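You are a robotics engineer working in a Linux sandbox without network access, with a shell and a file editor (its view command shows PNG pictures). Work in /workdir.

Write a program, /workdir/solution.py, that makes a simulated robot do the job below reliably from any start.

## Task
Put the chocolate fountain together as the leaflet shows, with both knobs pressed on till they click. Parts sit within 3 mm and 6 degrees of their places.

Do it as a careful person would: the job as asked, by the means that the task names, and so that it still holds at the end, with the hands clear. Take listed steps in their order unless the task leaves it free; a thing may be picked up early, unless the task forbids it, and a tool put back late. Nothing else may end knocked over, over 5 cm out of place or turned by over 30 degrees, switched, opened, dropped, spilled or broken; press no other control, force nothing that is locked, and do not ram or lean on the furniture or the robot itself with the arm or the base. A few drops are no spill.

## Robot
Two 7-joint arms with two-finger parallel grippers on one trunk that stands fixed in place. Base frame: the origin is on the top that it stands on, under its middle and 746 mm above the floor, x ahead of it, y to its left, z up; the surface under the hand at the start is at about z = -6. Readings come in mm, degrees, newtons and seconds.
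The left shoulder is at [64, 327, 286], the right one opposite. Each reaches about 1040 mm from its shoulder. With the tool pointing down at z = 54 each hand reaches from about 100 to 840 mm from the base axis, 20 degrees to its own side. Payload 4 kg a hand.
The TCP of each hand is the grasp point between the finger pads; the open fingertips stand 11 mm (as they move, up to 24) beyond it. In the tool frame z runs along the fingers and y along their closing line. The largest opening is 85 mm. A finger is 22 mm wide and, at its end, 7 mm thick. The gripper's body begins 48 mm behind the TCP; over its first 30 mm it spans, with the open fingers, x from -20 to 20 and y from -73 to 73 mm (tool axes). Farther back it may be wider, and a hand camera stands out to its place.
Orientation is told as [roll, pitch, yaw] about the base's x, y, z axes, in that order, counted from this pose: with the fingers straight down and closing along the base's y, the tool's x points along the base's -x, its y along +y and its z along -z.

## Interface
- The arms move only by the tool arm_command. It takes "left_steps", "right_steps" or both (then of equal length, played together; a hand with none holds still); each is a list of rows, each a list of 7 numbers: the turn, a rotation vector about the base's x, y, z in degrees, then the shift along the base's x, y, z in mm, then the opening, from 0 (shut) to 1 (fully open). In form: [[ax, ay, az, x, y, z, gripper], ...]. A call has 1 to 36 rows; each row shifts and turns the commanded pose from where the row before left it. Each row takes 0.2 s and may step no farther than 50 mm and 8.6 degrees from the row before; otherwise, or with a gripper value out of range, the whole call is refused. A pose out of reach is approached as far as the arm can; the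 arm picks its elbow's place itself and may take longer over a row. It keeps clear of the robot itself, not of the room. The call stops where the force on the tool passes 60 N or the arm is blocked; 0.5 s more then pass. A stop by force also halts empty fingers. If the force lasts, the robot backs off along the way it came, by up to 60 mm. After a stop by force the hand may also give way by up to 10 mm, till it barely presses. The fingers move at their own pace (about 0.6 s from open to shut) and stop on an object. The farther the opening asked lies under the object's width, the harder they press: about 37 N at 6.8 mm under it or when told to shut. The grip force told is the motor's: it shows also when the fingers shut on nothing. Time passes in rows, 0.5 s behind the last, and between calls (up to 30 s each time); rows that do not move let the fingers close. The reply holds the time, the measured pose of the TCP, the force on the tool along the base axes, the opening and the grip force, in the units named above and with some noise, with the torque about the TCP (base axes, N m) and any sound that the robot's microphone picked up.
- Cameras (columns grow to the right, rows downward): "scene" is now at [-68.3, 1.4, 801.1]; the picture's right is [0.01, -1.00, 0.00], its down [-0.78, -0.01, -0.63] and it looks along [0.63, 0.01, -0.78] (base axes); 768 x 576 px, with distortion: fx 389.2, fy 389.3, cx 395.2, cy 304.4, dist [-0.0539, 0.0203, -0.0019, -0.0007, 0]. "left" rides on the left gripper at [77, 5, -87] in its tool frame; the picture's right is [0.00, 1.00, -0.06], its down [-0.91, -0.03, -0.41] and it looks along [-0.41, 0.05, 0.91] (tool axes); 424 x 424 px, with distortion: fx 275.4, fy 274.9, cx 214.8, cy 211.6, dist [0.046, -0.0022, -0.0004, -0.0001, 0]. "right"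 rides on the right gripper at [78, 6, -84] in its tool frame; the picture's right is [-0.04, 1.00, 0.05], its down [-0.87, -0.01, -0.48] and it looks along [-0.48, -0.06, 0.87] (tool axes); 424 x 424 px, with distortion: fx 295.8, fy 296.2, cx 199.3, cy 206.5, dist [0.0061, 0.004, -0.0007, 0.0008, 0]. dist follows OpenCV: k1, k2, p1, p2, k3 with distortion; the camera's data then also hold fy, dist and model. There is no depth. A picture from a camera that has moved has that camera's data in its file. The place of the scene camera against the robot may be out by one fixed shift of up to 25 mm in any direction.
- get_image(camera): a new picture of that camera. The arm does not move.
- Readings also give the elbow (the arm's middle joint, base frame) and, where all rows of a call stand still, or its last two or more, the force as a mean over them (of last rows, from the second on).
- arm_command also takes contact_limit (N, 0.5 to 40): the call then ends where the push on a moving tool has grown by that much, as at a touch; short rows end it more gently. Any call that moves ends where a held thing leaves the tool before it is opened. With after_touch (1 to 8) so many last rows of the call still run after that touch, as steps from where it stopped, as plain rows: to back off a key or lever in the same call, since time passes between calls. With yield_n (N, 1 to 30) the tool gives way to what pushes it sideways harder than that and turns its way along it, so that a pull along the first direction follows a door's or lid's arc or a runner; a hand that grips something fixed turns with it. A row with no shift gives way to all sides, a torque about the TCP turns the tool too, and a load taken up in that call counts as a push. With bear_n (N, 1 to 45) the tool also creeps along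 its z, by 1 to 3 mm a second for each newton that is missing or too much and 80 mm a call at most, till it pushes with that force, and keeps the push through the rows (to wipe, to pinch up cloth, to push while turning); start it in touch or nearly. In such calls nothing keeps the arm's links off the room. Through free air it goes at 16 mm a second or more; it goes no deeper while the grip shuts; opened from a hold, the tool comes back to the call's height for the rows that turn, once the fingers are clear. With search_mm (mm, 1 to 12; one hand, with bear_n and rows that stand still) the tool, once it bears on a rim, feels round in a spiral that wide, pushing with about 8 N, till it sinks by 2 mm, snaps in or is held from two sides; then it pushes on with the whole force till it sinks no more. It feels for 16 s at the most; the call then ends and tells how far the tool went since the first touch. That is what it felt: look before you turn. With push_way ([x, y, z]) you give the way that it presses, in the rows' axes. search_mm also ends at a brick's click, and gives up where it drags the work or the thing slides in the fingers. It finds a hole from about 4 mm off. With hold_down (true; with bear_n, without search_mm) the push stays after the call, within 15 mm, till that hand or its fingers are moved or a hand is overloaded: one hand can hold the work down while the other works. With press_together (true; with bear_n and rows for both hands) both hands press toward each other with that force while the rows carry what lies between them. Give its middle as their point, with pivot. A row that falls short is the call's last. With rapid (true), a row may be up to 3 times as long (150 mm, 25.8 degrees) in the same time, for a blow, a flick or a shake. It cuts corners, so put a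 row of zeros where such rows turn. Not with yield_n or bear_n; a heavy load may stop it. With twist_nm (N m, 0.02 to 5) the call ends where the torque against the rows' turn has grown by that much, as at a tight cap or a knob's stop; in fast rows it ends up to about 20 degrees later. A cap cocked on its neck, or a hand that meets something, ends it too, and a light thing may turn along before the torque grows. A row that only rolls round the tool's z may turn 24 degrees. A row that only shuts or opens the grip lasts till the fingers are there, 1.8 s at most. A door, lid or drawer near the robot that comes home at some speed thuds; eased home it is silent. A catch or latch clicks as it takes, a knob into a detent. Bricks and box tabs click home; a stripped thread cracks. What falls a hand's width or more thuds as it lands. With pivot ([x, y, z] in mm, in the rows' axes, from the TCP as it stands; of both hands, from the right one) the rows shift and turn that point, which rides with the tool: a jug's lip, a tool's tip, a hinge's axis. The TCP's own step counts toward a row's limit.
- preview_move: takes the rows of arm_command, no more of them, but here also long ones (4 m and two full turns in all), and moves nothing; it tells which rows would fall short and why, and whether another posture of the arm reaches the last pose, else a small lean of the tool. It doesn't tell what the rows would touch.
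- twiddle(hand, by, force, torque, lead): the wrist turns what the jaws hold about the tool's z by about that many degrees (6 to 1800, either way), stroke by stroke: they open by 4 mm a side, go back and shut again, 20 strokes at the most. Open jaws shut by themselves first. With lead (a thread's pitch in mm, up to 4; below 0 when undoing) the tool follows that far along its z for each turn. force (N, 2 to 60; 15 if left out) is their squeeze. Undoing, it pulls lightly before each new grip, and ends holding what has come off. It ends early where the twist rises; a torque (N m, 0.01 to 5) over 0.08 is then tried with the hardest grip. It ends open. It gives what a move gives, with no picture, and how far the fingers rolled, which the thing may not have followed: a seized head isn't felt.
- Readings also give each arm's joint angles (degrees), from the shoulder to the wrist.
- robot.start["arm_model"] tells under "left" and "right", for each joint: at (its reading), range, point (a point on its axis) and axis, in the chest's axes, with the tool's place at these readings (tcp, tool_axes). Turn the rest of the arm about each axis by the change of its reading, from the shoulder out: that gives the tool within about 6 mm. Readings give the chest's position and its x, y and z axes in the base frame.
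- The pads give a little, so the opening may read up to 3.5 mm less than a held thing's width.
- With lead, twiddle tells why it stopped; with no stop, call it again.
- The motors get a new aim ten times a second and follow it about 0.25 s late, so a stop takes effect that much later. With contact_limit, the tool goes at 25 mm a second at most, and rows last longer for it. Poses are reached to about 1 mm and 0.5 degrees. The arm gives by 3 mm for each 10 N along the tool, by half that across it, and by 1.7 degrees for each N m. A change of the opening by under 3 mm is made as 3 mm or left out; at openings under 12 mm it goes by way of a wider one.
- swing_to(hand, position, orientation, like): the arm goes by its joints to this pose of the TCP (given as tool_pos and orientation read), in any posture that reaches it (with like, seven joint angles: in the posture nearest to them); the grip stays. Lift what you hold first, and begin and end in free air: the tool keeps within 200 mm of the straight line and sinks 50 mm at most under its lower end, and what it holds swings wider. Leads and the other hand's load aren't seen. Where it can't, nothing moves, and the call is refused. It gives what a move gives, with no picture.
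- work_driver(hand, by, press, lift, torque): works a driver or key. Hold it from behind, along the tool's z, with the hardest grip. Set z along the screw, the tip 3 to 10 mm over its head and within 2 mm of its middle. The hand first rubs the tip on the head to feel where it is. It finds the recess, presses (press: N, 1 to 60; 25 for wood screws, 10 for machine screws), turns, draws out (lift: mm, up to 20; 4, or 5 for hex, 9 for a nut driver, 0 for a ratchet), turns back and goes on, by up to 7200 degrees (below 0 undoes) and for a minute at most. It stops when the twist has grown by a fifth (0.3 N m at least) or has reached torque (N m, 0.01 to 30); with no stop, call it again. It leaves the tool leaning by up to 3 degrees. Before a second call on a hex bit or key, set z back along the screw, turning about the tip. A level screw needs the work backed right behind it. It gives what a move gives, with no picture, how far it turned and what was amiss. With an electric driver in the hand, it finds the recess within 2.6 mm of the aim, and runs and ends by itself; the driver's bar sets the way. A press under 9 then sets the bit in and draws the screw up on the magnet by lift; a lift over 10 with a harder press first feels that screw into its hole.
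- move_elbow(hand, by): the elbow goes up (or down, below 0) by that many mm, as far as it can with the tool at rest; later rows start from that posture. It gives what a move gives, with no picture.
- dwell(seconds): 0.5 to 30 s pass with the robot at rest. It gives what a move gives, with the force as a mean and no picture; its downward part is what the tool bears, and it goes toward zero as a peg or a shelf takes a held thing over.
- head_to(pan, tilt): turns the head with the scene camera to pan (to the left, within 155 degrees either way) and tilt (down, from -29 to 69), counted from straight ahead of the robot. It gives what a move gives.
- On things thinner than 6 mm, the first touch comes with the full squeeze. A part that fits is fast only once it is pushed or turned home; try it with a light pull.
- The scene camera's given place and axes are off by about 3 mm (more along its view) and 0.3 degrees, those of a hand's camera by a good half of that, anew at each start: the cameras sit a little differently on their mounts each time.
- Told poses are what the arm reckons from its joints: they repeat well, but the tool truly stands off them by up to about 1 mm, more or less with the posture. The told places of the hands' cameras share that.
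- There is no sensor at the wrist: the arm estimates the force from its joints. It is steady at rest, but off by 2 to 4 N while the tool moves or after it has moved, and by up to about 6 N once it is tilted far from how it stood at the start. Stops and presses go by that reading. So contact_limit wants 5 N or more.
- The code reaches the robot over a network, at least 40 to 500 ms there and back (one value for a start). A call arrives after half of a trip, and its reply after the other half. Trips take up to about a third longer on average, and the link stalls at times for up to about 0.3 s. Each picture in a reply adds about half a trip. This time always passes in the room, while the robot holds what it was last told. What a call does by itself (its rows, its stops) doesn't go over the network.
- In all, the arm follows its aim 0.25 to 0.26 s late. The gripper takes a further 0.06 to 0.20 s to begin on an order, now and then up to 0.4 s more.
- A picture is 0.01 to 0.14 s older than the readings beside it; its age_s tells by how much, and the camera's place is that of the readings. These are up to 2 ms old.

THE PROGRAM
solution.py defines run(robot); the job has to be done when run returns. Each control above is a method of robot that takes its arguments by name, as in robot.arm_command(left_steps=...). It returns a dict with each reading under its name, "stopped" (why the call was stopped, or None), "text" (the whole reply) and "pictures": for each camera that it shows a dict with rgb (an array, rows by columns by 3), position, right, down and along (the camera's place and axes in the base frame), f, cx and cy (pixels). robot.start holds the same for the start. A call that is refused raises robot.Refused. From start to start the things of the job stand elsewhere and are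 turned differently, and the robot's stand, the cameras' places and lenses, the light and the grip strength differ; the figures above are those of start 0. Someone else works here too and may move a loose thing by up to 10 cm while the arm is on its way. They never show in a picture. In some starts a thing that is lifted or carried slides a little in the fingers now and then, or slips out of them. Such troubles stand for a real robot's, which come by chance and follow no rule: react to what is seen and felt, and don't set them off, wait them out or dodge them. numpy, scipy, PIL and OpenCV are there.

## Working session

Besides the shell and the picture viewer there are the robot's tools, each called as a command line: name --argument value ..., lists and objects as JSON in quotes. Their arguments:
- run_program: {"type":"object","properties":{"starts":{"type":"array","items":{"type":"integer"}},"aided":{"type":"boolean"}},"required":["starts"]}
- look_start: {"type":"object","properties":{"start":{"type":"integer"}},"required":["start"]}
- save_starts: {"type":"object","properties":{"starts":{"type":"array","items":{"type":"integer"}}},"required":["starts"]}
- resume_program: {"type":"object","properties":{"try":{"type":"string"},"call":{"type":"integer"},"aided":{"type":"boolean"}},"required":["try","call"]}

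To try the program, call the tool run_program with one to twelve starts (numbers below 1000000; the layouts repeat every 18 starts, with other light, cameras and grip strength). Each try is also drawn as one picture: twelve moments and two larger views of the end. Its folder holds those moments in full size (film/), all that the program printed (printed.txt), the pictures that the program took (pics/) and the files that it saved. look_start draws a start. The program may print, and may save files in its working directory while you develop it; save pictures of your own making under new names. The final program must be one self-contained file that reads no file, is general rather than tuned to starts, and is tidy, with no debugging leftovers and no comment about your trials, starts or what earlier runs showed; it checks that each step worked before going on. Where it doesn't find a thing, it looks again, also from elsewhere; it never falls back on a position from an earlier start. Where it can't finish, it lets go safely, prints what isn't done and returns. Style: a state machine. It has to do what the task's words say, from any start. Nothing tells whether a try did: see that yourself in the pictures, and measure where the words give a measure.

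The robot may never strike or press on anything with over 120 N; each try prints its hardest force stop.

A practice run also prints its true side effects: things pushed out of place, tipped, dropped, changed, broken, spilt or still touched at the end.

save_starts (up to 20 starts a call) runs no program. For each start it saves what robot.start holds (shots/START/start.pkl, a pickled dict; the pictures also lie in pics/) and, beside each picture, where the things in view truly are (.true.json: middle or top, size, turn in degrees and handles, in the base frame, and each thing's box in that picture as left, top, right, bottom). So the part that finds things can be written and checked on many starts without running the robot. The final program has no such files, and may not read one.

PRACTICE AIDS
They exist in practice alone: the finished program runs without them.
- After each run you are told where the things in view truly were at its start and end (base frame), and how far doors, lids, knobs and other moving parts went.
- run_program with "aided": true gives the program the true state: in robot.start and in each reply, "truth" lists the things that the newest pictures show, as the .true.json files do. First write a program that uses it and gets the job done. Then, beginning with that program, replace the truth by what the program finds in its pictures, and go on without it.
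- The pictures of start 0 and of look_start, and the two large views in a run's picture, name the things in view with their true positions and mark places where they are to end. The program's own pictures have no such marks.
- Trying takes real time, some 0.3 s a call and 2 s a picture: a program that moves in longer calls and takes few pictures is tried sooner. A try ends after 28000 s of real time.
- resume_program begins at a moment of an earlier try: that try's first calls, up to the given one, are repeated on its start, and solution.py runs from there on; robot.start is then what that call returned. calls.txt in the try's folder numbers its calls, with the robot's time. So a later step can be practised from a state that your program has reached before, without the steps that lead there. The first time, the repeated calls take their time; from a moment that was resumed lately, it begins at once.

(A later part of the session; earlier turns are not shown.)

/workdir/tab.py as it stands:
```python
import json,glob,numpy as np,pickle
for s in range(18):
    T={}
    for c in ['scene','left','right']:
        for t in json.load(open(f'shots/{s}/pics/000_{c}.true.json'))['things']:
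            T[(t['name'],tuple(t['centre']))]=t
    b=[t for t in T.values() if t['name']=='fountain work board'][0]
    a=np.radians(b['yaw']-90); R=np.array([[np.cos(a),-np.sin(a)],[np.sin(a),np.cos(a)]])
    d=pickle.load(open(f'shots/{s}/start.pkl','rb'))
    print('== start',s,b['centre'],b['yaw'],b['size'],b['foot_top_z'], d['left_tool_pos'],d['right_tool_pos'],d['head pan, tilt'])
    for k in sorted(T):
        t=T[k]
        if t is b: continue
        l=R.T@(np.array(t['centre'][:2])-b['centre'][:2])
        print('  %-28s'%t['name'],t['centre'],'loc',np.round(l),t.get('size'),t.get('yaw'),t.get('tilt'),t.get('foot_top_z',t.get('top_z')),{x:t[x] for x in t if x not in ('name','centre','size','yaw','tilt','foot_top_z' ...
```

View /workdir/pics/grid0.png

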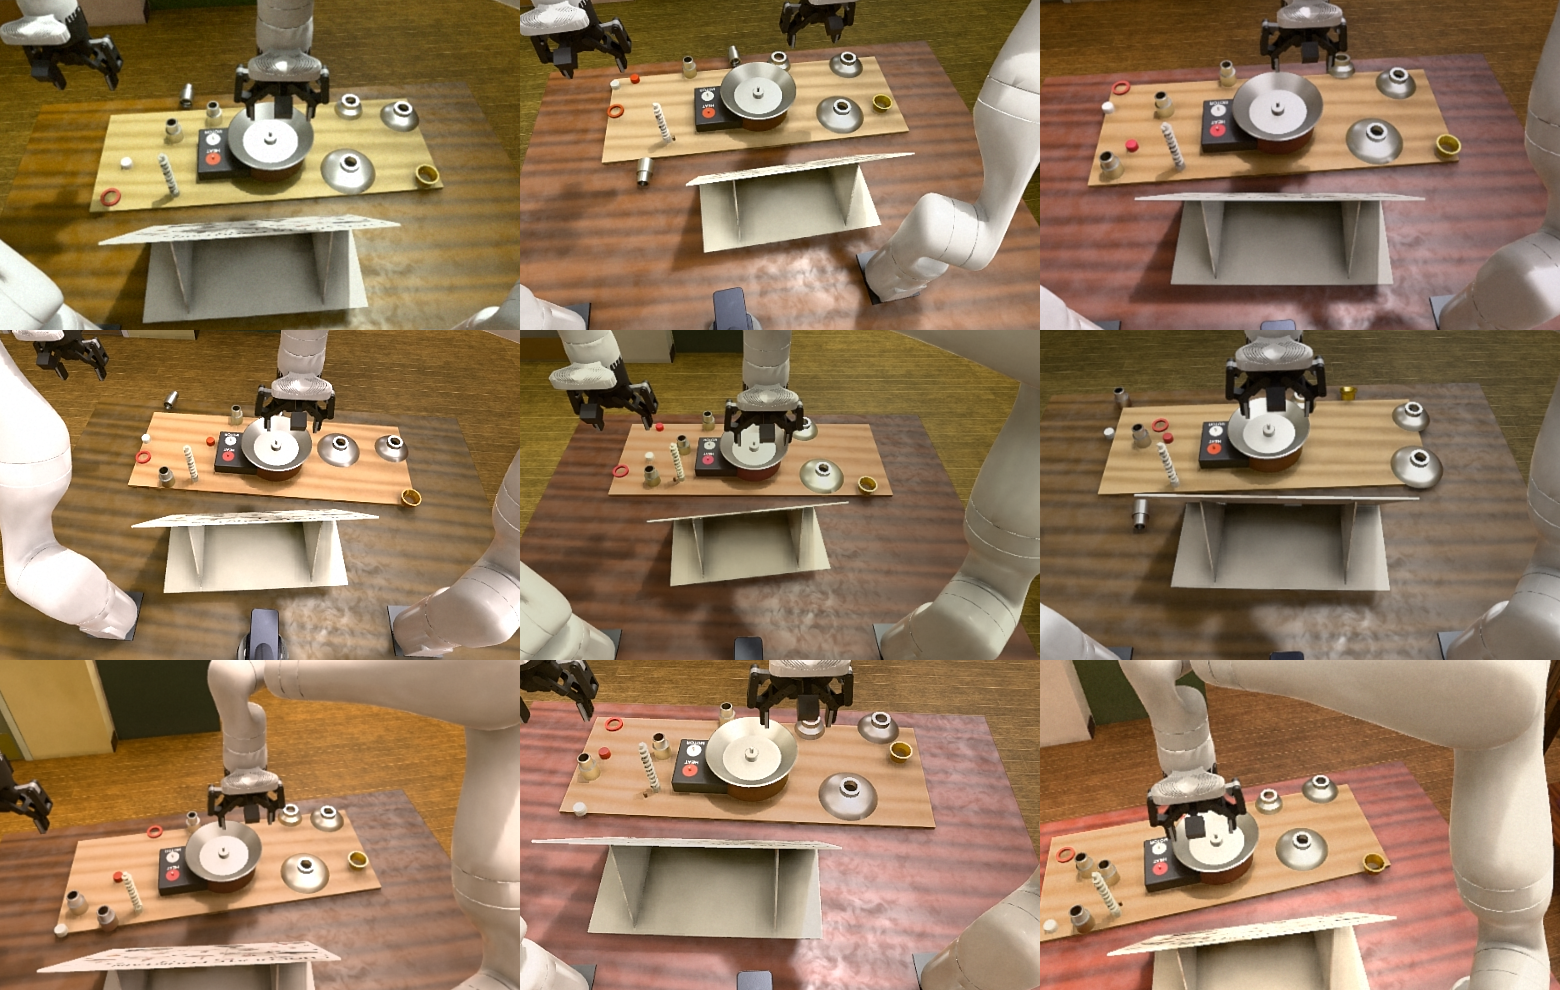

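```bash
cd /workdir && python3 tab.py | sed 's/\.0//g' | tail -n +151 | grep -v leaflet | cut -c1-130 | sed 's/   */ /g'
```

```text
 tower tube [448, 226, 39] loc [-120. 329.] [39, 39, 60] 55 0 [9, 69] 
 tower tube [612, 144, 39] loc [ 48. 256.] [39, 39, 60] -70 0 [9, 69] 
 tower tube [669, 187, 39] loc [102. 302.] [39, 39, 60] -63 0 [9, 69] 
== start 11 [594, -74, 12] 89 [797, 285, 28] [-2, 27] [426.8, 172, 357.1] [477.6, -259, 305.8] [3.2, 41.8]
 auger [488, 126, 86] loc [-109. 198.] [20, 20, 150] 6 0 [12, 161] 
 chocolate fountain base [575, -48, 55] loc [-19. 26.] [267, 191, 87] 89 0 [12, 99] 
 fountain crown [479, -419, 24] loc [-109. -347.] [51, 51, 26] -88 0 [12, 37] 
 heat knob [506, 305, 20] loc [-95. 377.] [26, 26, 17] -88 0 [12, 29] 
 large fountain tier [532, -303, 30] loc [ -58. -230.] [129, 129, 36] 174 0 [12, 48] 
 medium fountain tier [608, -418, 30] loc [ 20. -344.] [102, 102, 36] 54 0 [12, 48] 
 motor knob [715, -181, 20] loc [ 123. -105.] [26, 26, 17] 148 0 [12, 29] 
 seal ring [451, 208, 11] loc [-148. 279.] None None None 24 
 small fountain tier [752, -255, 25] loc [ 161. -178.] [76, 76, 36] 15 15 [-4, 54] 
 tower tube [622, 180, 41] loc [ 24. 254.] [39, 39, 59] 94 0 [12, 70] 
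 tower tube [723, -2, 41] loc [128. 74.] [39, 39, 59] 161 0 [12, 70] 
 tower tube [733, 271, 41] loc [133. 347.] [39, 39, 59] -31 0 [12, 70] 
== start 12 [609, -54, 10] 85 [793, 283, 28] [-4, 24] [380.6, 257.6, 357] [369.3, -71.9, 346.5] [-6.6, 49.6]
 auger [542, 190, 83] loc [-88. 237.] [20, 20, 149] 50 0 [9, 158] 
 chocolate fountain base [592, -26, 52] loc [-19. 26.] [265, 190, 87] 85 0 [9, 96] 
 fountain crown [448, -388, 21] loc [-131. -347.] [51, 51, 25] 16 0 [9, 34] 
 heat knob [748, 267, 17] loc [110. 332.] [25, 25, 17] 94 0 [9, 26] 
 large fountain tier [536, -228, 27] loc [ -58. -180.] [128, 128, 36] -6 0 [9, 45] 
 medium fountain tier [575, -440, 27] loc [ -0. -387.] [102, 102, 36] 177 0 [9, 45] 
 motor knob [744, 88, 17] loc [122. 153.] [25, 25, 17] 86 0 [9, 26] 
 seal ring [519, 320, 12] loc [-122. 365.] None None None 15 
 small fountain tier [708, -250, 27] loc [ 116. -187.] [75, 75, 36] -119 0 [9, 45] 
 tower tube [596, 202, 38] loc [-35. 254.] [39, 39, 59] -105 0 [9, 67] 
 tower tube [661, 291, 38] loc [ 22. 348.] [39, 39, 59] 37 0 [9, 67] 
 tower tube [836, 317, 14] loc [194. 389.] [39, 39, 59] -89 90 [-9, 38] 
== start 13 [609, -44, 7] 93 [784, 280, 28] [-7, 21] [393, 238.4, 298.5] [371.8, -56, 323.3] [-14.2, 45.4]
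 auger [492, 142, 80] loc [-107. 192.] [20, 20, 147] 1 0 [6, 154] 
 chocolate fountain base [589, -20, 49] loc [-19. 25.] [262, 187, 86] 93 0 [6, 92] 
 fountain crown [565, -377, 19] loc [ -61. -330.] [50, 50, 25] -112 0 [6, 32] 
 heat knob [541, 319, 15] loc [-49. 366.] [25, 25, 17] 129 0 [6, 23] 
 large fountain tier [552, -239, 24] loc [ -67. -192.] [127, 127, 35] -24 0 [6, 42] 
 medium fountain tier [733, -351, 24] loc [ 108. -313.] [101, 101, 35] -176 0 [6, 42] 
 motor knob [574, 283, 15] loc [-18. 328.] [25, 25, 17] -54 0 [6, 23] 
 seal ring [708, 244, 10] loc [114. 282.] None None None 13 
 small fountain tier [751, -224, 24] loc [ 132. -187.] [75, 75, 35] -161 0 [6, 42] 
 tower tube [610, 346, 35] loc [ 21. 389.] [38, 38, 58] -39 0 [6, 64] 
 tower tube [615, 250, 35] loc [ 21. 293.] [38, 38, 58] -93 0 [6, 64] 
 tower tube [673, 346, 35] loc [ 84. 386.] [38, 38, 58] -144 0 [6, 64] 
== start 14 [531, -69, 6] 52 [806, 288, 29] [-9, 20] [490, 234.6, 275.3] [353.6, -127.8, 368.9] [-5.2, 54.1]
 auger [566, 162, 81] loc [-115. 204.] [20, 20, 152] 139 0 [5, 156] 
 chocolate fountain base [532, -37, 49] loc [-19. 26.] [270, 193, 88] 52 0 [5, 93] 
 fountain crown [428, -295, 18] loc [ 58. -242.] [52, 52, 26] 62 0 [5, 31] 
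 heat knob [822, 140, 13] loc [101. 344.] [26, 26, 17] 124 0 [5, 22] 
 large fountain tier [343, -154, 23] loc [ -96. -183.] [130, 130, 36] -35 0 [5, 41] 
 medium fountain tier [347, -414, 23] loc [ 67. -385.] [104, 104, 36] -160 0 [5, 41] 
 motor knob [545, 171, 13] loc [-137. 198.] [26, 26, 17] 19 0 [5, 22] 
 seal ring [780, 9, 7] loc [148. 215.] None None None 22 
 small fountain tier [577, -275, 19] loc [ 163. -134.] [77, 77, 36] -106 15 [-12, 49] 
 tower tube [679, -105, 34] loc [139. 63.] [39, 39, 59] 178 0 [5, 64] 
 tower tube [702, 306, 34] loc [-96. 401.] [39, 39, 59] 36 0 [5, 64] 
 tower tube [730, 236, 34] loc [-31. 363.] [39, 39, 59] -14 0 [5, 64] 
== start 15 [580, -40, 10] 83 [835, 298, 30] [-5, 24] [416.1, 195.9, 361.4] [441.7, -129.5, 307.2] [-8.1, 47.7]
 auger [505, 228, 87] loc [-107. 257.] [21, 21, 157] -25 0 [9, 166] 
 chocolate fountain base [564, -10, 54] loc [-20. 28.] [279, 200, 91] 83 0 [9, 100] 
 fountain crown [415, -282, 22] loc [-134. -260.] [54, 54, 27] -127 0 [9, 35] 
 heat knob [497, 350, 17] loc [-130. 377.] [27, 27, 18] -162 0 [9, 26] 
 large fountain tier [520, -251, 27] loc [ -34. -217.] [135, 135, 38] -106 0 [9, 46] 
 medium fountain tier [663, -403, 27] loc [ 127. -350.] [107, 107, 38] 31 0 [9, 46] 
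 motor knob [692, -133, 17] loc [122. -79.] [27, 27, 18] 1 0 [9, 26] 
 seal ring [688, 214, 12] loc [ 76. 265.] None None None 15 
 small fountain tier [687, -277, 27] loc [ 135. -222.] [80, 80, 38] -138 0 [9, 46] 
 tower tube [600, 216, 39] loc [-11. 257.] [41, 41, 62] 6 0 [9, 70] 
 tower tube [612, 297, 39] loc [ -9. 338.] [41, 41, 62] 162 0 [9, 70] 
 tower tube [818, 275, 15] loc [198. 342.] [41, 41, 62] 90 90 [-12, 42] 
== start 16 [616, -101, 12] 84 [783, 280, 28] [-2, 26] [442.8, 315.3, 331.1] [454.5, -70.5, 296] [-9.9, 55.6]
 auger [516, 124, 85] loc [-123. 213.] [20, 20, 147] -160 0 [11, 158] 
 chocolate fountain base [600, -73, 54] loc [-19. 26.] [262, 187, 86] 84 0 [11, 97] 
 fountain crown [631, -339, 24] loc [ 40. -235.] [50, 50, 25] -57 0 [11, 36] 
 heat knob [737, -99, 19] loc [120. 15.] [25, 25, 17] 56 0 [11, 28] 
 large fountain tier [522, -300, 29] loc [ -73. -208.] [127, 127, 35] 150 0 [11, 47] 
 medium fountain tier [603, -492, 29] loc [ 28. -390.] [101, 101, 35] -49 0 [11, 47] 
 motor knob [756, 314, 6] loc [ 96. 427.] [25, 25, 17] -101 0 [-2, 15] 
 seal ring [677, 218, 14] loc [ 27. 324.] None None None 17 
 small fountain tier [754, -365, 24] loc [ 165. -248.] [75, 75, 35] -125 13 [-5, 52] 
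 tower tube [529, 177, 40] loc [-116. 267.] [38, 38, 58] 73 0 [11, 69] 
 tower tube [575, 264, 40] loc [-79. 359.] [38, 38, 58] 45 0 [11, 69] 
 tower tube [853, 180, 17] loc [206. 304.] [38, 38, 58] -81 90 [-8, 42] 
== start 17 [603, -112, 6] 89 [789, 282, 28] [-9, 20] [413.5, 200.7, 344.4] [447.6, -104.8, 311.3] [-2.5, 42.9]
 auger [520, 81, 79] loc [-86. 192.] [20, 20, 148] -89 0 [5, 153] 
 chocolate fountain base [585, -85, 48] loc [-18. 27.] [264, 189, 86] 89 0 [5, 91] 
 fountain crown [559, -529, 4] loc [ -37. -418.] [51, 51, 25] 8 0 [-9, 17] 
 large fountain tier [543, -358, 22] loc [ -56. -247.] [128, 128, 36] 20 0 [5, 40] 
 medium fountain tier [729, -420, 22] loc [ 131. -306.] [101, 101, 36] -156 0 [5, 40] 
 motor knob [608, 300, 0] loc [ -2. 412.] [25, 25, 17] -98 0 [-9, 8] 
 seal ring [559, 146, 8] loc [-48. 257.] None None None 11 
 small fountain tier [707, -285, 22] loc [ 107. -171.] [75, 75, 36] -39 0 [5, 40] 
 tower tube [522, 283, 34] loc [-88. 394.] [39, 39, 58] -157 0 [5, 63] 
 tower tube [600, 246, 34] loc [ -9. 358.] [39, 39, 58] 146 0 [5, 63] 
 tower tube [802, 46, 10] loc [196. 161.] [39, 39, 58] -85 90 [-14, 34] 
```

View /workdir/pics/grid1.png

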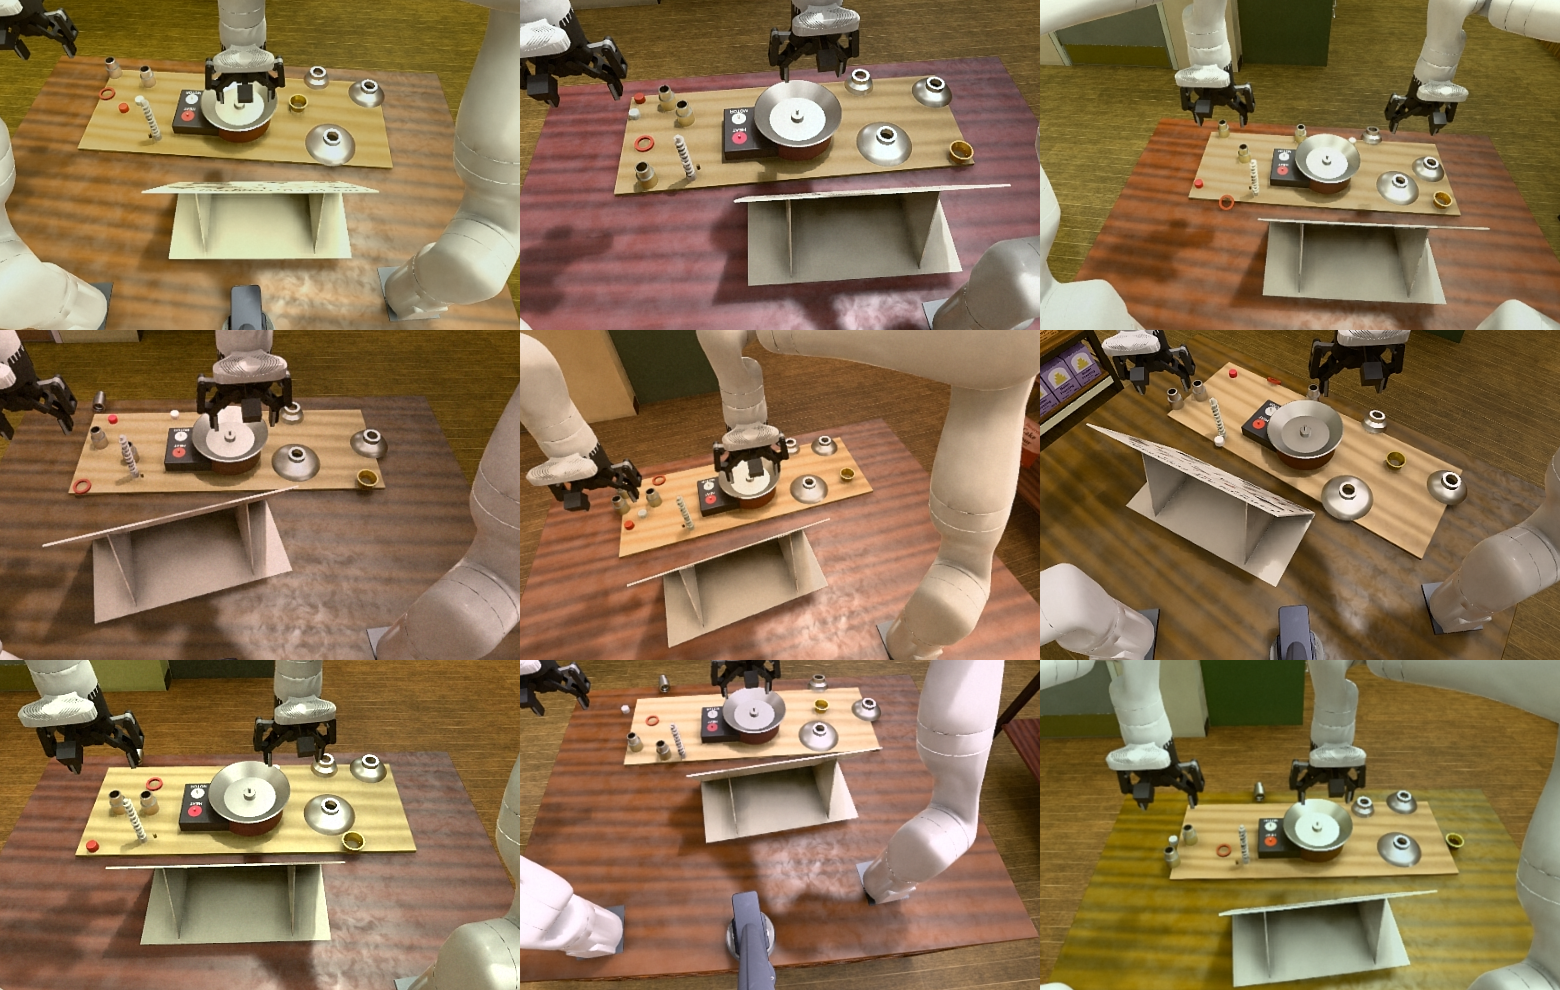

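save_starts --starts '[18,19,20,23,32,35,36,37]'

```text
shots/18: start.pkl, pics/000_scene.true.json, pics/000_right.true.json, pics/000_left.true.json
shots/19: start.pkl, pics/000_scene.true.json, pics/000_right.true.json, pics/000_left.true.json
shots/20: start.pkl, pics/000_scene.true.json, pics/000_right.true.json, pics/000_left.true.json
shots/23: start.pkl, pics/000_scene.true.json, pics/000_right.true.json, pics/000_left.true.json
shots/32: start.pkl, pics/000_scene.true.json, pics/000_right.true.json, pics/000_left.true.json
shots/35: start.pkl, pics/000_scene.true.json, pics/000_right.true.json, pics/000_left.true.json
shots/36: start.pkl, pics/000_scene.true.json, pics/000_right.true.json, pics/000_left.true.json
shots/37: start.pkl, pics/000_scene.true.json, pics/000_right.true.json, pics/000_left.true.json
```

```bash
cd /workdir && sed -i 's/for s in range(18):/import sys\nfor s in map(int,sys.argv[1:]):/' tab.py && python3 tab.py 18 36 19 | sed 's/\.0//g' | cut -c1-130 | sed 's/   */ /g'
cat > solution.py <<'E'
import numpy as np, cv2, pickle
from scipy.spatial.transform import Rotation as Rot
R0=np.diag([-1.,1,-1])
def run(robot):
    st=robot.start
    def short(r): print({k:v for k,v in r.items() if k not in('pictures','text','truth','arm_model')}, list(r.get('pictures',{})))
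    def pic(c,n):
        r=robot.get_image(camera=c); print(r['text'][:600])
        cv2.imwrite(n+'.png',r['pictures'][c]['rgb'][:,:,::-1])
    r=robot.swing_to(hand='right',position=[480,30,330],orientation=[0,0,90]); short(r); print(r['text'])
    for i,(p,o) in enumerate([([470,50,260],[0,-40,180]),([390,-70,240],[0,-45,180]),([385,40,240],[0,-45,180]),([375,150,240],[0,-45,180]),([385,-70,190],[0,-30,180]),([385,40,190],[0,-30,180]),([370,130,200],[0,-30,180])]):
        try:
            r=robot.swing_to(hand='right',position=p,orientation=o); short(r)
            pic('right',f'leaf{i}')
        except robot.Refused as e: print('refused',e)
    r=robot.arm_command(right_steps=[[0,0,0,10,0,30,1]]*3); short(r); print(r['text'])
    r=robot.preview_move(right_steps=[[0,0,0,600,0,30,1]]); short(r); print(r['text'])
E
```

```text
== start 18 [531, 16, 8] 96 [819, 292, 29] [-6, 23] [436.9, 322.7, 339] [375.6, -17.3, 357] [9.4, 44.1]
 auger [397, 221, 84] loc [-112. 218.] [20, 20, 154] -156 0 [7, 161] 
 chocolate fountain base [509, 41, 52] loc [-19. 27.] [274, 196, 90] 96 0 [7, 97] 
 chocolate fountain leaflet [238, 35, 131] loc [-289. 50.] [434, 199, 274] 95 0 [-6, 268] 
 fountain crown [445, -362, 20] loc [-125. -367.] [53, 53, 26] -30 0 [7, 34] 
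 large fountain tier [469, -183, 26] loc [ -82. -191.] [133, 133, 37] -5 0 [7, 44] 
 medium fountain tier [644, -343, 26] loc [ 75. -369.] [105, 105, 37] 8 0 [7, 44] 
 motor knob [474, 351, 16] loc [-22. 339.] [26, 26, 18] -122 0 [7, 25] 
 seal ring [382, 368, 11] loc [-111. 366.] None None None 14 
 small fountain tier [668, -207, 26] loc [ 113. -236.] [78, 78, 37] -100 0 [7, 44] 
 tower tube [562, 247, 38] loc [ 55. 226.] [40, 40, 60] 163 0 [7, 68] 
 tower tube [621, 152, 38] loc [104. 126.] [40, 40, 60] -125 0 [7, 68] 
 tower tube [709, 238, 13] loc [200. 202.] [40, 40, 60] 91 90 [-12, 37] 
== start 36 [531, 16, 8] 96 [819, 292, 29] [-6, 23] [365, 281.1, 375.4] [370, -70.5, 341.7] [-3.4, 52.7]
 auger [397, 221, 84] loc [-112. 218.] [20, 20, 154] -156 0 [7, 161] 
 chocolate fountain base [509, 41, 52] loc [-19. 27.] [274, 196, 90] 96 0 [7, 97] 
 chocolate fountain leaflet [238, 35, 131] loc [-289. 50.] [434, 199, 274] 95 0 [-6, 268] 
 fountain crown [445, -362, 20] loc [-125. -367.] [53, 53, 26] -30 0 [7, 34] 
 large fountain tier [469, -183, 26] loc [ -82. -191.] [133, 133, 37] -5 0 [7, 44] 
 medium fountain tier [644, -343, 26] loc [ 75. -369.] [105, 105, 37] 8 0 [7, 44] 
 motor knob [474, 351, 16] loc [-22. 339.] [26, 26, 18] -122 0 [7, 25] 
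 seal ring [382, 368, 11] loc [-111. 366.] None None None 14 
 small fountain tier [668, -207, 26] loc [ 113. -236.] [78, 78, 37] -100 0 [7, 44] 
 tower tube [562, 247, 38] loc [ 55. 226.] [40, 40, 60] 163 0 [7, 68] 
 tower tube [621, 152, 38] loc [104. 126.] [40, 40, 60] -125 0 [7, 68] 
 tower tube [710, 238, 13] loc [201. 202.] [40, 40, 60] 91 90 [-12, 37] 
== start 19 [564, -134, 6] 87 [816, 291, 29] [-9, 21] [408.5, 210.6, 294.5] [420.7, -186.8, 331.3] [-9.9, 51.3]
 auger [479, 111, 82] loc [-98. 240.] [20, 20, 153] 85 0 [5, 159] 
 chocolate fountain base [546, -107, 50] loc [-19. 26.] [273, 195, 89] 87 0 [5, 94] 
 chocolate fountain leaflet [267, -161, 120] loc [-295. -43.] [406, 186, 257] 89 0 [-9, 248] 
 fountain crown [488, -485, 18] loc [ -58. -354.] [52, 52, 26] -8 0 [5, 31] 
 heat knob [711, 200, 14] loc [129. 341.] [26, 26, 17] -20 0 [5, 23] 
 large fountain tier [485, -364, 23] loc [ -67. -234.] [132, 132, 37] -148 0 [5, 42] 
 medium fountain tier [663, -444, 23] loc [ 115. -304.] [105, 105, 37] -46 0 [5, 42] 
 motor knob [696, 256, 14] loc [111. 396.] [26, 26, 17] 87 0 [5, 23] 
 seal ring [600, 251, 8] loc [ 16. 386.] None None None 11 
 small fountain tier [701, -236, 23] loc [142. -95.] [78, 78, 37] -119 0 [5, 42] 
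 tower tube [390, 169, 11] loc [-190. 293.] [40, 40, 60] -98 90 [-14, 35] 
 tower tube [711, 34, 35] loc [138. 175.] [40, 40, 60] 64 0 [5, 65] 
 tower tube [761, -106, 11] loc [195. 38.] [40, 40, 60] -90 90 [-17, 39] 
```

run_program --starts '[0]' --aided true

```text
start 0: the program ran to its end; ended at 29 s after 15 calls; force stops 0; side effects: none; picture: runs/004_start0/film.png
truly, at the start (base frame, mm): seal ring middle [382.0, 368.0, 11.0]; auger middle [397.0, 221.0, 84.0], turned -156.0 degrees; tower tube middle [710.0, 238.0, 13.0], turned 91.0 degrees; large fountain tier middle [469.0, -183.0, 26.0], turned -5.0 degrees; tower tube middle [621.0, 152.0, 38.0], turned -125.0 degrees; medium fountain tier middle [644.0, -343.0, 26.0], turned 8.0 degrees; tower tube middle [562.0, 247.0, 38.0], turned 163.0 degrees; small fountain tier middle [668.0, -207.0, 26.0], turned -100.0 degrees; fountain crown middle [445.0, -362.0, 20.0], turned -30.0 degrees; motor knob middle [474.0, 351.0, 16.0], turned -122.0 degrees; chocolate fountain leaflet middle [238.0, 35.0, 131.0], turned 95.0 degrees; chocolate fountain base middle [509.0, 41.0, 52.0], turned 96.0 degrees; fountain work board middle [531.0, 16.0, 8.0], turned 96.0 degrees
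truly, at the end (base frame, mm): seal ring middle [382.0, 368.0, 11.0]; auger middle [397.0, 221.0, 84.0], turned -156.0 degrees; tower tube middle [710.0, 238.0, 13.0], turned 91.0 degrees; large fountain tier middle [469.0, -183.0, 26.0], turned -5.0 degrees; tower tube middle [621.0, 152.0, 38.0], turned -125.0 degrees; medium fountain tier middle [644.0, -343.0, 26.0], turned 8.0 degrees; tower tube middle [562.0, 247.0, 38.0], turned 163.0 degrees; small fountain tier middle [668.0, -207.0, 26.0], turned -100.0 degrees; motor knob middle [474.0, 351.0, 16.0], turned -122.0 degrees; chocolate fountain leaflet middle [238.0, 35.0, 131.0], turned 95.0 degrees; chocolate fountain base middle [509.0, 41.0, 52.0], turned 96.0 degrees; fountain work board middle [531.0, 16.0, 8.0], turned 96.0 degrees
, 515.9], 'chest position': [-0.1, 0.0, 285.8], 'chest axes': [[1.0, 0.0, 0.0], [0.0, 1.0, 0.0], [0.0, 0.0, 1.0]], 'head pan, tilt': [0.8, 51.1]} []
taken
{'stopped': None, 'clock': 28.6, 'left_tool_pos': [433.8, 328.1, 319.9], 'left_orientation': [0.0, -0.1, 0.1], 'left_contact_force': [0.0, -0.2, 0.1], 'left_moment': [0.05, 0.0, 0.01], 'left_gripper_width': 85.2, 'left_finger_force': 0.0, 'left_joint angles': [123.2, -42.6, 77.0, 95.6, 41.5, 94.6, 133.3], 'left_elbow': [221.7, 559.0, 599.9], 'right_tool_pos': [396.4, 129.1, 280.1], 'right_orientation': [-0.2, -29.7, -179.9], 'right_contact_force': [-0.2, 1.4, 0.0], 'right_moment': [-0.31, -0.08, 0.12], 'right_gripper_width': 85.2, 'right_finger_force': 0.1, 'right_joint angles': [38.0, 60.7, -30.0, 22.5, 1.2, 117.3, -57.2], 'right_elbow': [352.0, -110.1, 495.0], 'right hand out of reach, approached as far as the arm can': 'row 3 (row 3: joint 6 at its end (1 is at the shoulder); short by 10.0 mm and 0.0 degrees)', "right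 joints allow a turn about the tool's z of": [120.0, -240.0], 'chest position': [-0.1, 0.0, 285.8], 'chest axes': [[1.0, 0.0, 0.0], [0.0, 1.0, 0.0], [0.0, 0.0, 1.0]], 'head pan, tilt': [0.8, 51.1]} []
clock: 28.6
left_tool_pos: [433.8, 328.1, 319.9]
left_orientation: [0.0, -0.1, 0.1]
left_contact_force: [0.0, -0.2, 0.1]
left_moment: [0.05, 0.0, 0.01]
left_gripper_width: 85.2
left_finger_force: 0.0
left_joint angles: [123.2, -42.6, 77.0, 95.6, 41.5, 94.6, 133.3]
left_elbow: [221.7, 559.0, 599.9]
right_tool_pos: [396.4, 129.1, 280.1]
right_orientation: [-0.2, -29.7, -179.9]
right_contact_force: [-0.2, 1.4, 0.0]
right_moment: [-0.31, -0.08, 0.12]
right_gripper_width: 85.2
right_finger_force: 0.1
right_joint angles: [38.0, 60.7, -30.0, 22.5, 1.2, 117.3, -57.2]
right_elbow: [352.0, -110.1, 495.0]
right hand out of reach, approached as far as the arm can: row 3 (row 3: joint 6 at its end (1 is at the shoulder); short by 10.0 mm and 0.0 degrees)
right joints allow a turn about the tool's z of: [120.0, -240.0]
chest position: [-0.1, 0.0, 285.8]
chest axes: [[1.0, 0.0, 0.0], [0.0, 1.0, 0.0], [0.0, 0.0, 1.0]]
head pan, tilt: [0.8, 51.1]
{'stopped': None, 'right hand would fall short': 'row 1 (row 1: joint 6 at its end (1 is at the shoulder); short by 597.0 mm and 0.0 degrees; no clear posture reaches the last pose from here)'} []
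right hand would fall short: row 1 (row 1: joint 6 at its end (1 is at the shoulder); short by 597.0 mm and 0.0 degrees; no clear posture reaches the last pose from here)
```

```bash
cd /workdir && ls runs/004_start0 runs/004_start0/pics; grep -a refused runs/004_start0/printed.txt; cat runs/004_start0/calls.txt | cut -c1-200
```

```text
runs/004_start0:
calls.txt
film
film.png
leaf1.png
leaf2.png
leaf4.png
leaf5.png
leaf6.png
pics
printed.txt
solution.py

runs/004_start0/pics:
000_left.json
000_left.png
000_right.json
000_right.png
000_scene.json
000_scene.png
005_right.json
005_right.png
008_right.json
008_right.png
011_right.json
011_right.png
013_right.json
013_right.png
016_right.json
016_right.png
refused it found no way there; nothing moved
refused it found no way there; nothing moved
1 13.6 s swing_to
2 18.3 s swing_to
3 18.5 s get_image
4 20.3 s swing_to
5 20.5 s get_image
6 23.1 s swing_to
7 23.3 s get_image
8 25.0 s swing_to
9 25.2 s get_image
10 26.9 s swing_to
11 27.1 s get_image
12 28.6 s arm_command
13 28.8 s preview_move
```

```bash
cd /workdir && python3 -c "
import cv2,numpy as np
ims=[cv2.resize(cv2.imread(f'runs/004_start0/leaf{s}.png'),None,fx=1.6,fy=1.6,interpolation=cv2.INTER_CUBIC)[::-1,::-1] for s in (1,2,4,5)]
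cv2.imwrite('pics/a.png',np.vstack([np.hstack(ims[:2]),np.hstack(ims[2:])]))
"
```

```text
(no output)
```

View /workdir/pics/a.png

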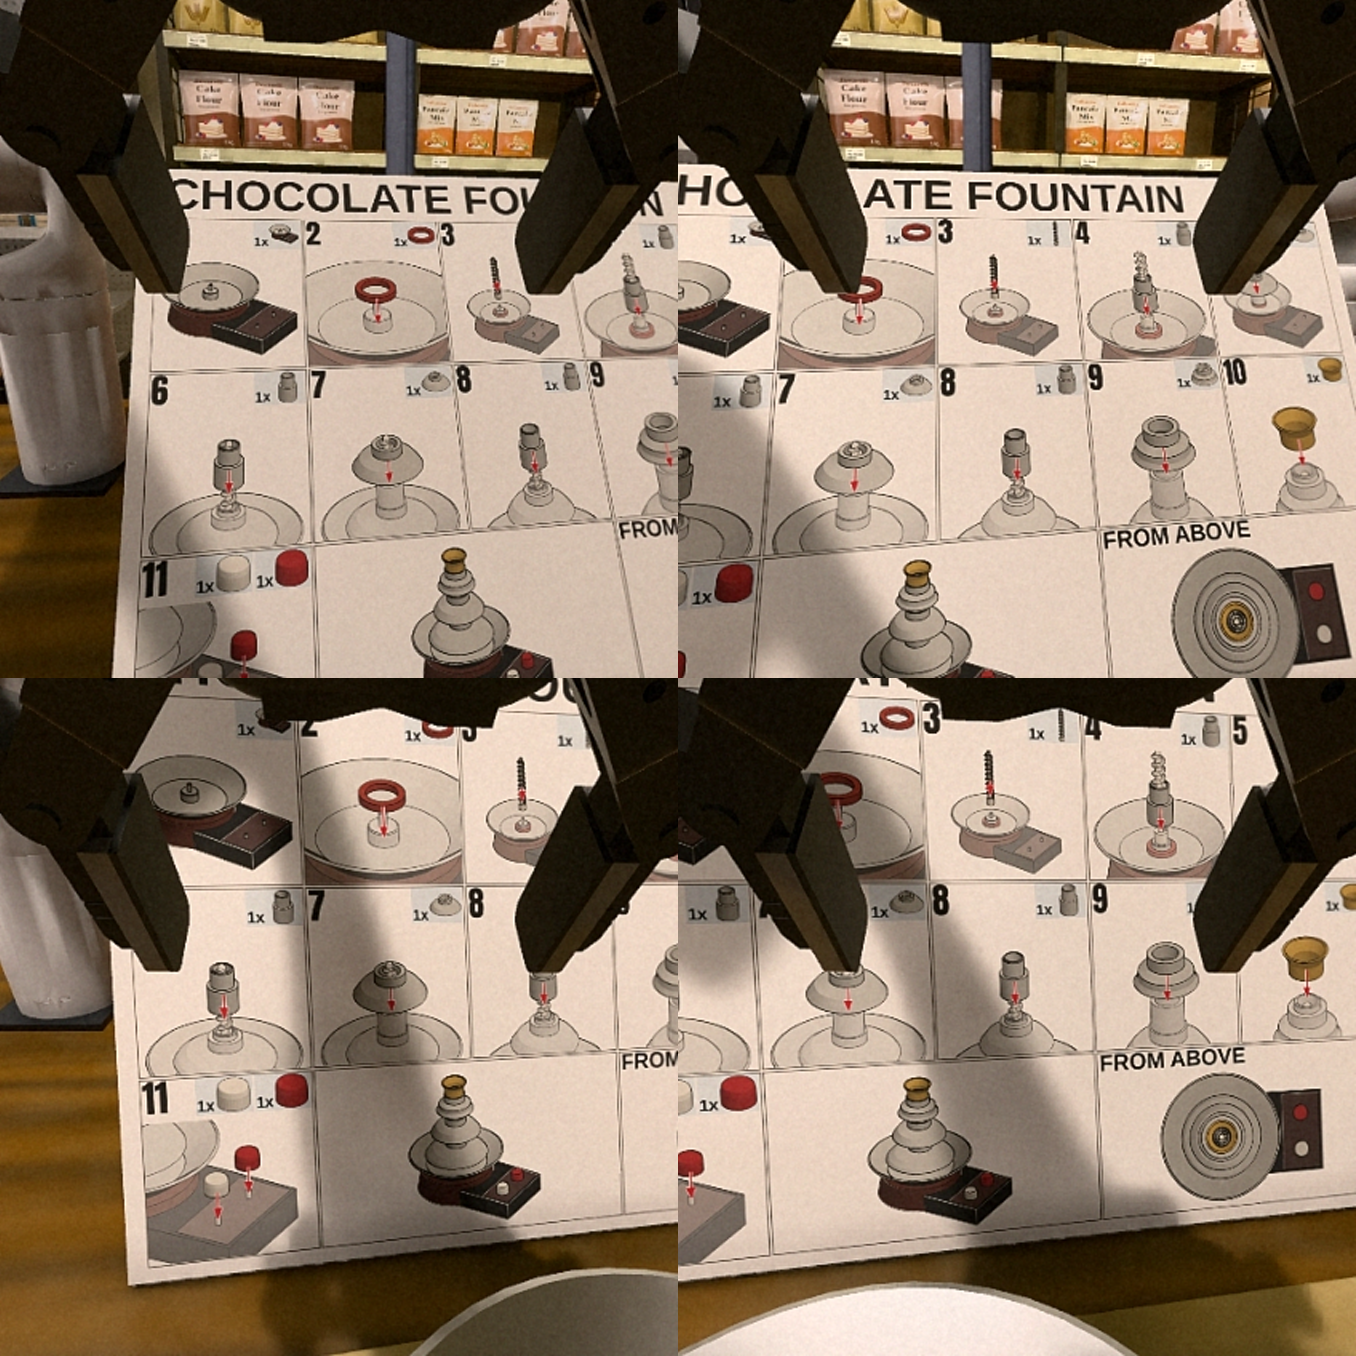

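```bash
mkdir -p /workdir/dev && cd /workdir && python3 -c "import torch" ; python3 -c "import sklearn"; python3 -c "import matplotlib"; python3 -c "import numba"; which gcc cc; python3 --version
cat > dev/mini.py <<'E'
import numpy as np, cv2, pickle
from scipy.spatial.transform import Rotation as Rot
R0=np.diag([-1.,1,-1])
def Rm(rpy): return Rot.from_euler('xyz',rpy,degrees=True).as_matrix()@R0
class B:
    def __init__(s,robot):
        s.robot=robot; s.r=robot.start; s.g={'left':1.,'right':1.}; s.shots=[]
    def pose(s,h): return np.array(s.r[h+'_tool_pos']),Rm(s.r[h+'_orientation'])
    def go(s,h,p,rpy=None,g=None,step=40,**kw):
        p0,Ra=s.pose(h); Rb=Ra if rpy is None else Rm(rpy)
        if g is not None: s.g[h]=g/85
        rv=Rot.from_matrix(Rb@Ra.T).as_rotvec(degrees=True); d=np.array(p if p is not None else p0)-p0
        n=int(max(1,np.ceil(np.linalg.norm(rv)/8),np.ceil(np.linalg.norm(d)/step)))
        s.r=s.robot.arm_command(**{h+'_steps':[[*map(float,rv/n),*map(float,d/n),s.g[h]]]*n},**kw)
        s.say(h,(p,rpy,g,kw))
    def say(s,h,tag=''):
        r=s.r
        ex={k:v for k,v in r.items() if k not in s.robot.start and 'allow a turn' not in k}
        print(tag,'->',r['clock'],r[h+'_tool_pos'],r[h+'_orientation'],'F',r[h+'_contact_force'],'w',r[h+'_gripper_width'],r[h+'_finger_force'],'q',r[h+'_joint angles'],r['stopped'] or '',ex or '')
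    def pic(s,c,n):
        r=s.robot.get_image(camera=c); p=dict(r['pictures'][c]); p['name']=n; p['cam']=c; p['truth']=r.get('truth')
        p['state']={k:v for k,v in s.r.items() if k not in('pictures','text','truth')}
        s.shots.append(p); return p
    def save(s): pickle.dump(s.shots,open('shots.pkl','wb'))
E
cat dev/mini.py - > solution.py <<'E'
def run(robot):
    b=B(robot)
    b.go('right',[480,-250,320]); 
    b.go('right',[480,-183,130],[0,0,0]); b.pic('right','tierL')
    b.go('right',[460,-362,110],[0,0,0]); b.pic('right','crown')
    b.go('right',[680,-207,120],[0,0,0]); b.pic('right','tierS')
    b.go('right',[560,-207,200],[0,0,0]);
    b.go('right',[520,0,200],[0,0,0]);
    b.go('right',[520,0,125],[0,0,0]); b.pic('right','boss')
    b.go('right',[520,0,200],[0,0,0]);
    b.go('right',[540,-280,200],[0,0,90]);
    b.go('right',[500,-440,150],[0,-60,90]);b.pic('right','side1')
    b.go('right',[470,-420,50],[0,-80,90]);b.pic('right','side2')
    b.go('right',[470,-420,200],[0,-60,90]);
    b.go('right',[520,-150,110],[0,-80,90]);b.pic('right','side3')
    b.go('right',[520,-200,300],[0,-70,90]);
    b.go('left',[570,247,140],[0,0,0]); b.pic('left','tube')
    b.go('left',[700,238,70],[0,-20,0]); b.pic('left','lying')
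    b.go('left',[600,238,200],[0,0,0]);
    b.go('left',[530,140,150],[0,0,0]); b.pic('left','panel')
    b.go('left',[530,340,250],[0,0,0]);
    b.go('left',[480,351,70],[0,0,0]); b.pic('left','knob')
    b.go('left',[390,368,60],[0,0,0]); b.pic('left','ring')
    b.go('left',[420,368,250],[0,0,-90]);
    b.go('left',[400,300,110],[0,-50,-90]);b.pic('left','auger')
    b.go('left',[400,300,50],[0,-60,-90]);b.pic('left','auger2')
    b.go('left',[560,340,50],[0,-75,-90]);b.pic('left','tube2')
    b.go('left',[520,340,300],[0,0,-90]);
    b.go('left',[520,60,290],[0,0,0]); b.pic('right','gripA')
    b.go('left',[520,60,290],[0,0,-90]); b.pic('right','gripB')
    b.go('left',None,g=40); b.pic('right','gripC')
    b.save()
E
cat > dev/sheet.py <<'E'
import pickle,sys,cv2,numpy as np
def sheet(ims,cols,out):
    h=max(i.shape[0] for i in ims); w=max(i.shape[1] for i in ims)
    ims=[np.pad(i,((0,h-i.shape[0]),(0,w-i.shape[1]),(0,0))) for i in ims]
    while len(ims)%cols: ims.append(ims[0]*0)
    cv2.imwrite(out,np.vstack([np.hstack(ims[i:i+cols]) for i in range(0,len(ims),cols)]))
if __name__=='__main__':
    S=pickle.load(open(sys.argv[1]+'/shots.pkl','rb'))
    ims=[]
    for p in S:
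        if len(sys.argv)>3 and p['name'] not in sys.argv[3:]: continue
        im=p['rgb'][:,:,::-1].copy(); cv2.putText(im,p['name'],(5,15),0,.5,(0,255,0)); ims.append(im)
    sheet(ims,int(sys.argv[2]),'pics/a.png')
E
```

```text
Python 3.13.15Traceback (most recent call last):
  File "<string>", line 1, in <module>
    import torch
ModuleNotFoundError: No module named 'torch'
Traceback (most recent call last):
  File "<string>", line 1, in <module>
    import sklearn
ModuleNotFoundError: No module named 'sklearn'
Traceback (most recent call last):
  File "<string>", line 1, in <module>
    import matplotlib
ModuleNotFoundError: No module named 'matplotlib'
Traceback (most recent call last):
  File "<string>", line 1, in <module>
    import numba
ModuleNotFoundError: No module named 'numba'
which: no gcc in (/usr/local/sbin:/usr/local/bin:/usr/sbin:/usr/bin:/sbin:/bin)
which: no cc in (/usr/local/sbin:/usr/local/bin:/usr/sbin:/usr/bin:/sbin:/bin)
```

run_program --starts '[18]' --aided true

```text
start 18: the program ran to its end; ended at 75 s after 47 calls; force stops 0; side effects: none; picture: runs/005_start18/film.png
truly, at the start (base frame, mm): seal ring middle [382.0, 368.0, 11.0]; auger middle [397.0, 221.0, 84.0], turned -156.0 degrees; tower tube middle [709.0, 238.0, 13.0], turned 91.0 degrees; large fountain tier middle [469.0, -183.0, 26.0], turned -5.0 degrees; tower tube middle [621.0, 152.0, 38.0], turned -125.0 degrees; medium fountain tier middle [644.0, -343.0, 26.0], turned 8.0 degrees; tower tube middle [562.0, 247.0, 38.0], turned 163.0 degrees; small fountain tier middle [668.0, -207.0, 26.0], turned -100.0 degrees; fountain crown middle [445.0, -362.0, 20.0], turned -30.0 degrees; motor knob middle [474.0, 351.0, 16.0], turned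 -122.0 degrees; chocolate fountain leaflet middle [238.0, 35.0, 131.0], turned 95.0 degrees; chocolate fountain base middle [509.0, 41.0, 52.0], turned 96.0 degrees; fountain work board middle [531.0, 16.0, 8.0], turned 96.0 degrees
truly, at the end (base frame, mm): seal ring middle [382.0, 368.0, 11.0]; auger middle [397.0, 221.0, 84.0], turned -156.0 degrees; tower tube middle [709.0, 238.0, 13.0], turned 91.0 degrees; large fountain tier middle [501.0, -228.0, 26.0], turned -7.0 degrees; tower tube middle [621.0, 152.0, 38.0], turned -125.0 degrees; medium fountain tier middle [644.0, -343.0, 26.0], turned 8.0 degrees; tower tube middle [562.0, 247.0, 38.0], turned 163.0 degrees; small fountain tier middle [668.0, -207.0, 26.0], turned -100.0 degrees; fountain crown middle [445.0, -362.0, 20.0], turned -30.0 degrees; heat knob middle [649.0, -20.0, 16.0], turned 80.0 degrees; motor knob middle [474.0, 351.0, 16.0], turned -122.0 degrees; chocolate fountain base middle [509.0, 41.0, 52.0], turned 96.0 degrees; fountain work board middle [531.0, 16.0, 8.0], turned 96.0 degrees; chocolate fountain leaflet middle [238.0, 35.0, 131.0], turned 95.0 degrees
89.9, 367.6, 60.1] [-0.1, -0.2, -0.1] F [1.3, -0.5, -0.5] w 85.3 0.0 q [122.4, -64.5, 96.3, 128.6, 73.2, 69.6, 113.4]  
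([420, 368, 250], [0, 0, -90], None, {}) -> 58.8 [411.8, 366.6, 206.8] [-0.2, 0.3, -69.6] F [-0.2, -0.1, -0.3] w 85.3 0.1 q [131.7, -79.4, 54.5, 112.7, 63.8, 117.4, 175.3]  {'left hand out of reach, approached as far as the arm can': 'row 10 (row 10: joint 6, 7 at its end (1 is at the shoulder); short by 11.0 mm and 5.0 degrees)'}
([400, 300, 110], [0, -50, -90], None, {}) -> 59.9 [409.8, 361.6, 199.2] [-0.3, -3.2, -70.6] F [-0.8, 1.7, 0.6] w 85.3 0.1 q [131.2, -82.9, 51.6, 114.5, 64.6, 117.4, 175.2]  {'left hand out of reach, approached as far as the arm can': 'row 1 (row 1: joint 6, 7 at its end (1 is at the shoulder); short by 8.0 mm and 4.0 degrees)'}
([400, 300, 50], [0, -60, -90], None, {}) -> 61.7 [408.3, 355.9, 189.9] [-0.8, -6.7, -71.5] F [1.5, 0.8, -0.1] w 85.3 0.1 q [131.0, -86.6, 49.1, 116.0, 65.3, 117.4, 175.5]  {'left hand out of reach, approached as far as the arm can': 'row 1 (row 1: joint 6, 7 at its end (1 is at the shoulder); short by 9.0 mm and 4.0 degrees)'}
([560, 340, 50], [0, -75, -90], None, {}) -> 63.5 [408.5, 354.9, 188.7] [-1.0, -7.2, -71.5] F [1.3, 0.8, -0.2] w 85.3 0.0 q [130.9, -86.9, 49.0, 116.1, 65.4, 117.1, 175.6]  {'left hand out of reach, approached as far as the arm can': 'row 1 (row 1: joint 6, 7 at its end (1 is at the shoulder); short by 22.0 mm and 7.0 degrees)'}
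([520, 340, 300], [0, 0, -90], None, {}) -> 65.4 [409.8, 354.2, 191.0] [-0.9, -7.2, -71.5] F [0.8, 0.7, -1.4] w 85.3 0.1 q [131.1, -86.6, 48.9, 115.7, 65.4, 117.2, 175.6]  {'left hand out of reach, approached as far as the arm can': 'row 1 (row 1: joint 6, 7 at its end (1 is at the shoulder); short by 38.0 mm and 5.0 degrees)'}
([520, 60, 290], [0, 0, 0], None, {}) -> 68.2 [518.6, 61.9, 289.2] [0.2, -0.1, -0.8] F [0.1, 0.8, -0.3] w 85.3 0.1 q [175.5, -55.7, 90.0, 68.4, 57.7, 102.1, 113.4]  
([520, 60, 290], [0, 0, -90], None, {}) -> 71.7 [518.5, 62.0, 289.6] [-0.1, -0.1, -63.7] F [0.0, -0.6, -0.8] w 85.3 0.0 q [175.4, -57.1, 87.3, 68.5, 59.6, 103.5, 175.2]  {'left hand out of reach, approached as far as the arm can': 'row 9 (row 9: joint 1, 7 at its end (1 is at the shoulder); short by 2.0 mm and 4.0 degrees)'}
(None, None, 40, {}) -> 74.2 [518.6, 62.0, 289.4] [0.0, -0.1, -63.6] F [-0.1, -0.7, -0.6] w 40.0 0.0 q [175.4, -57.1, 87.4, 68.5, 59.6, 103.5, 175.2]  {'left_mean force': [-0.13, -0.57, -0.76], 'right_mean force': [0.4, 0.12, 0.3]}
```

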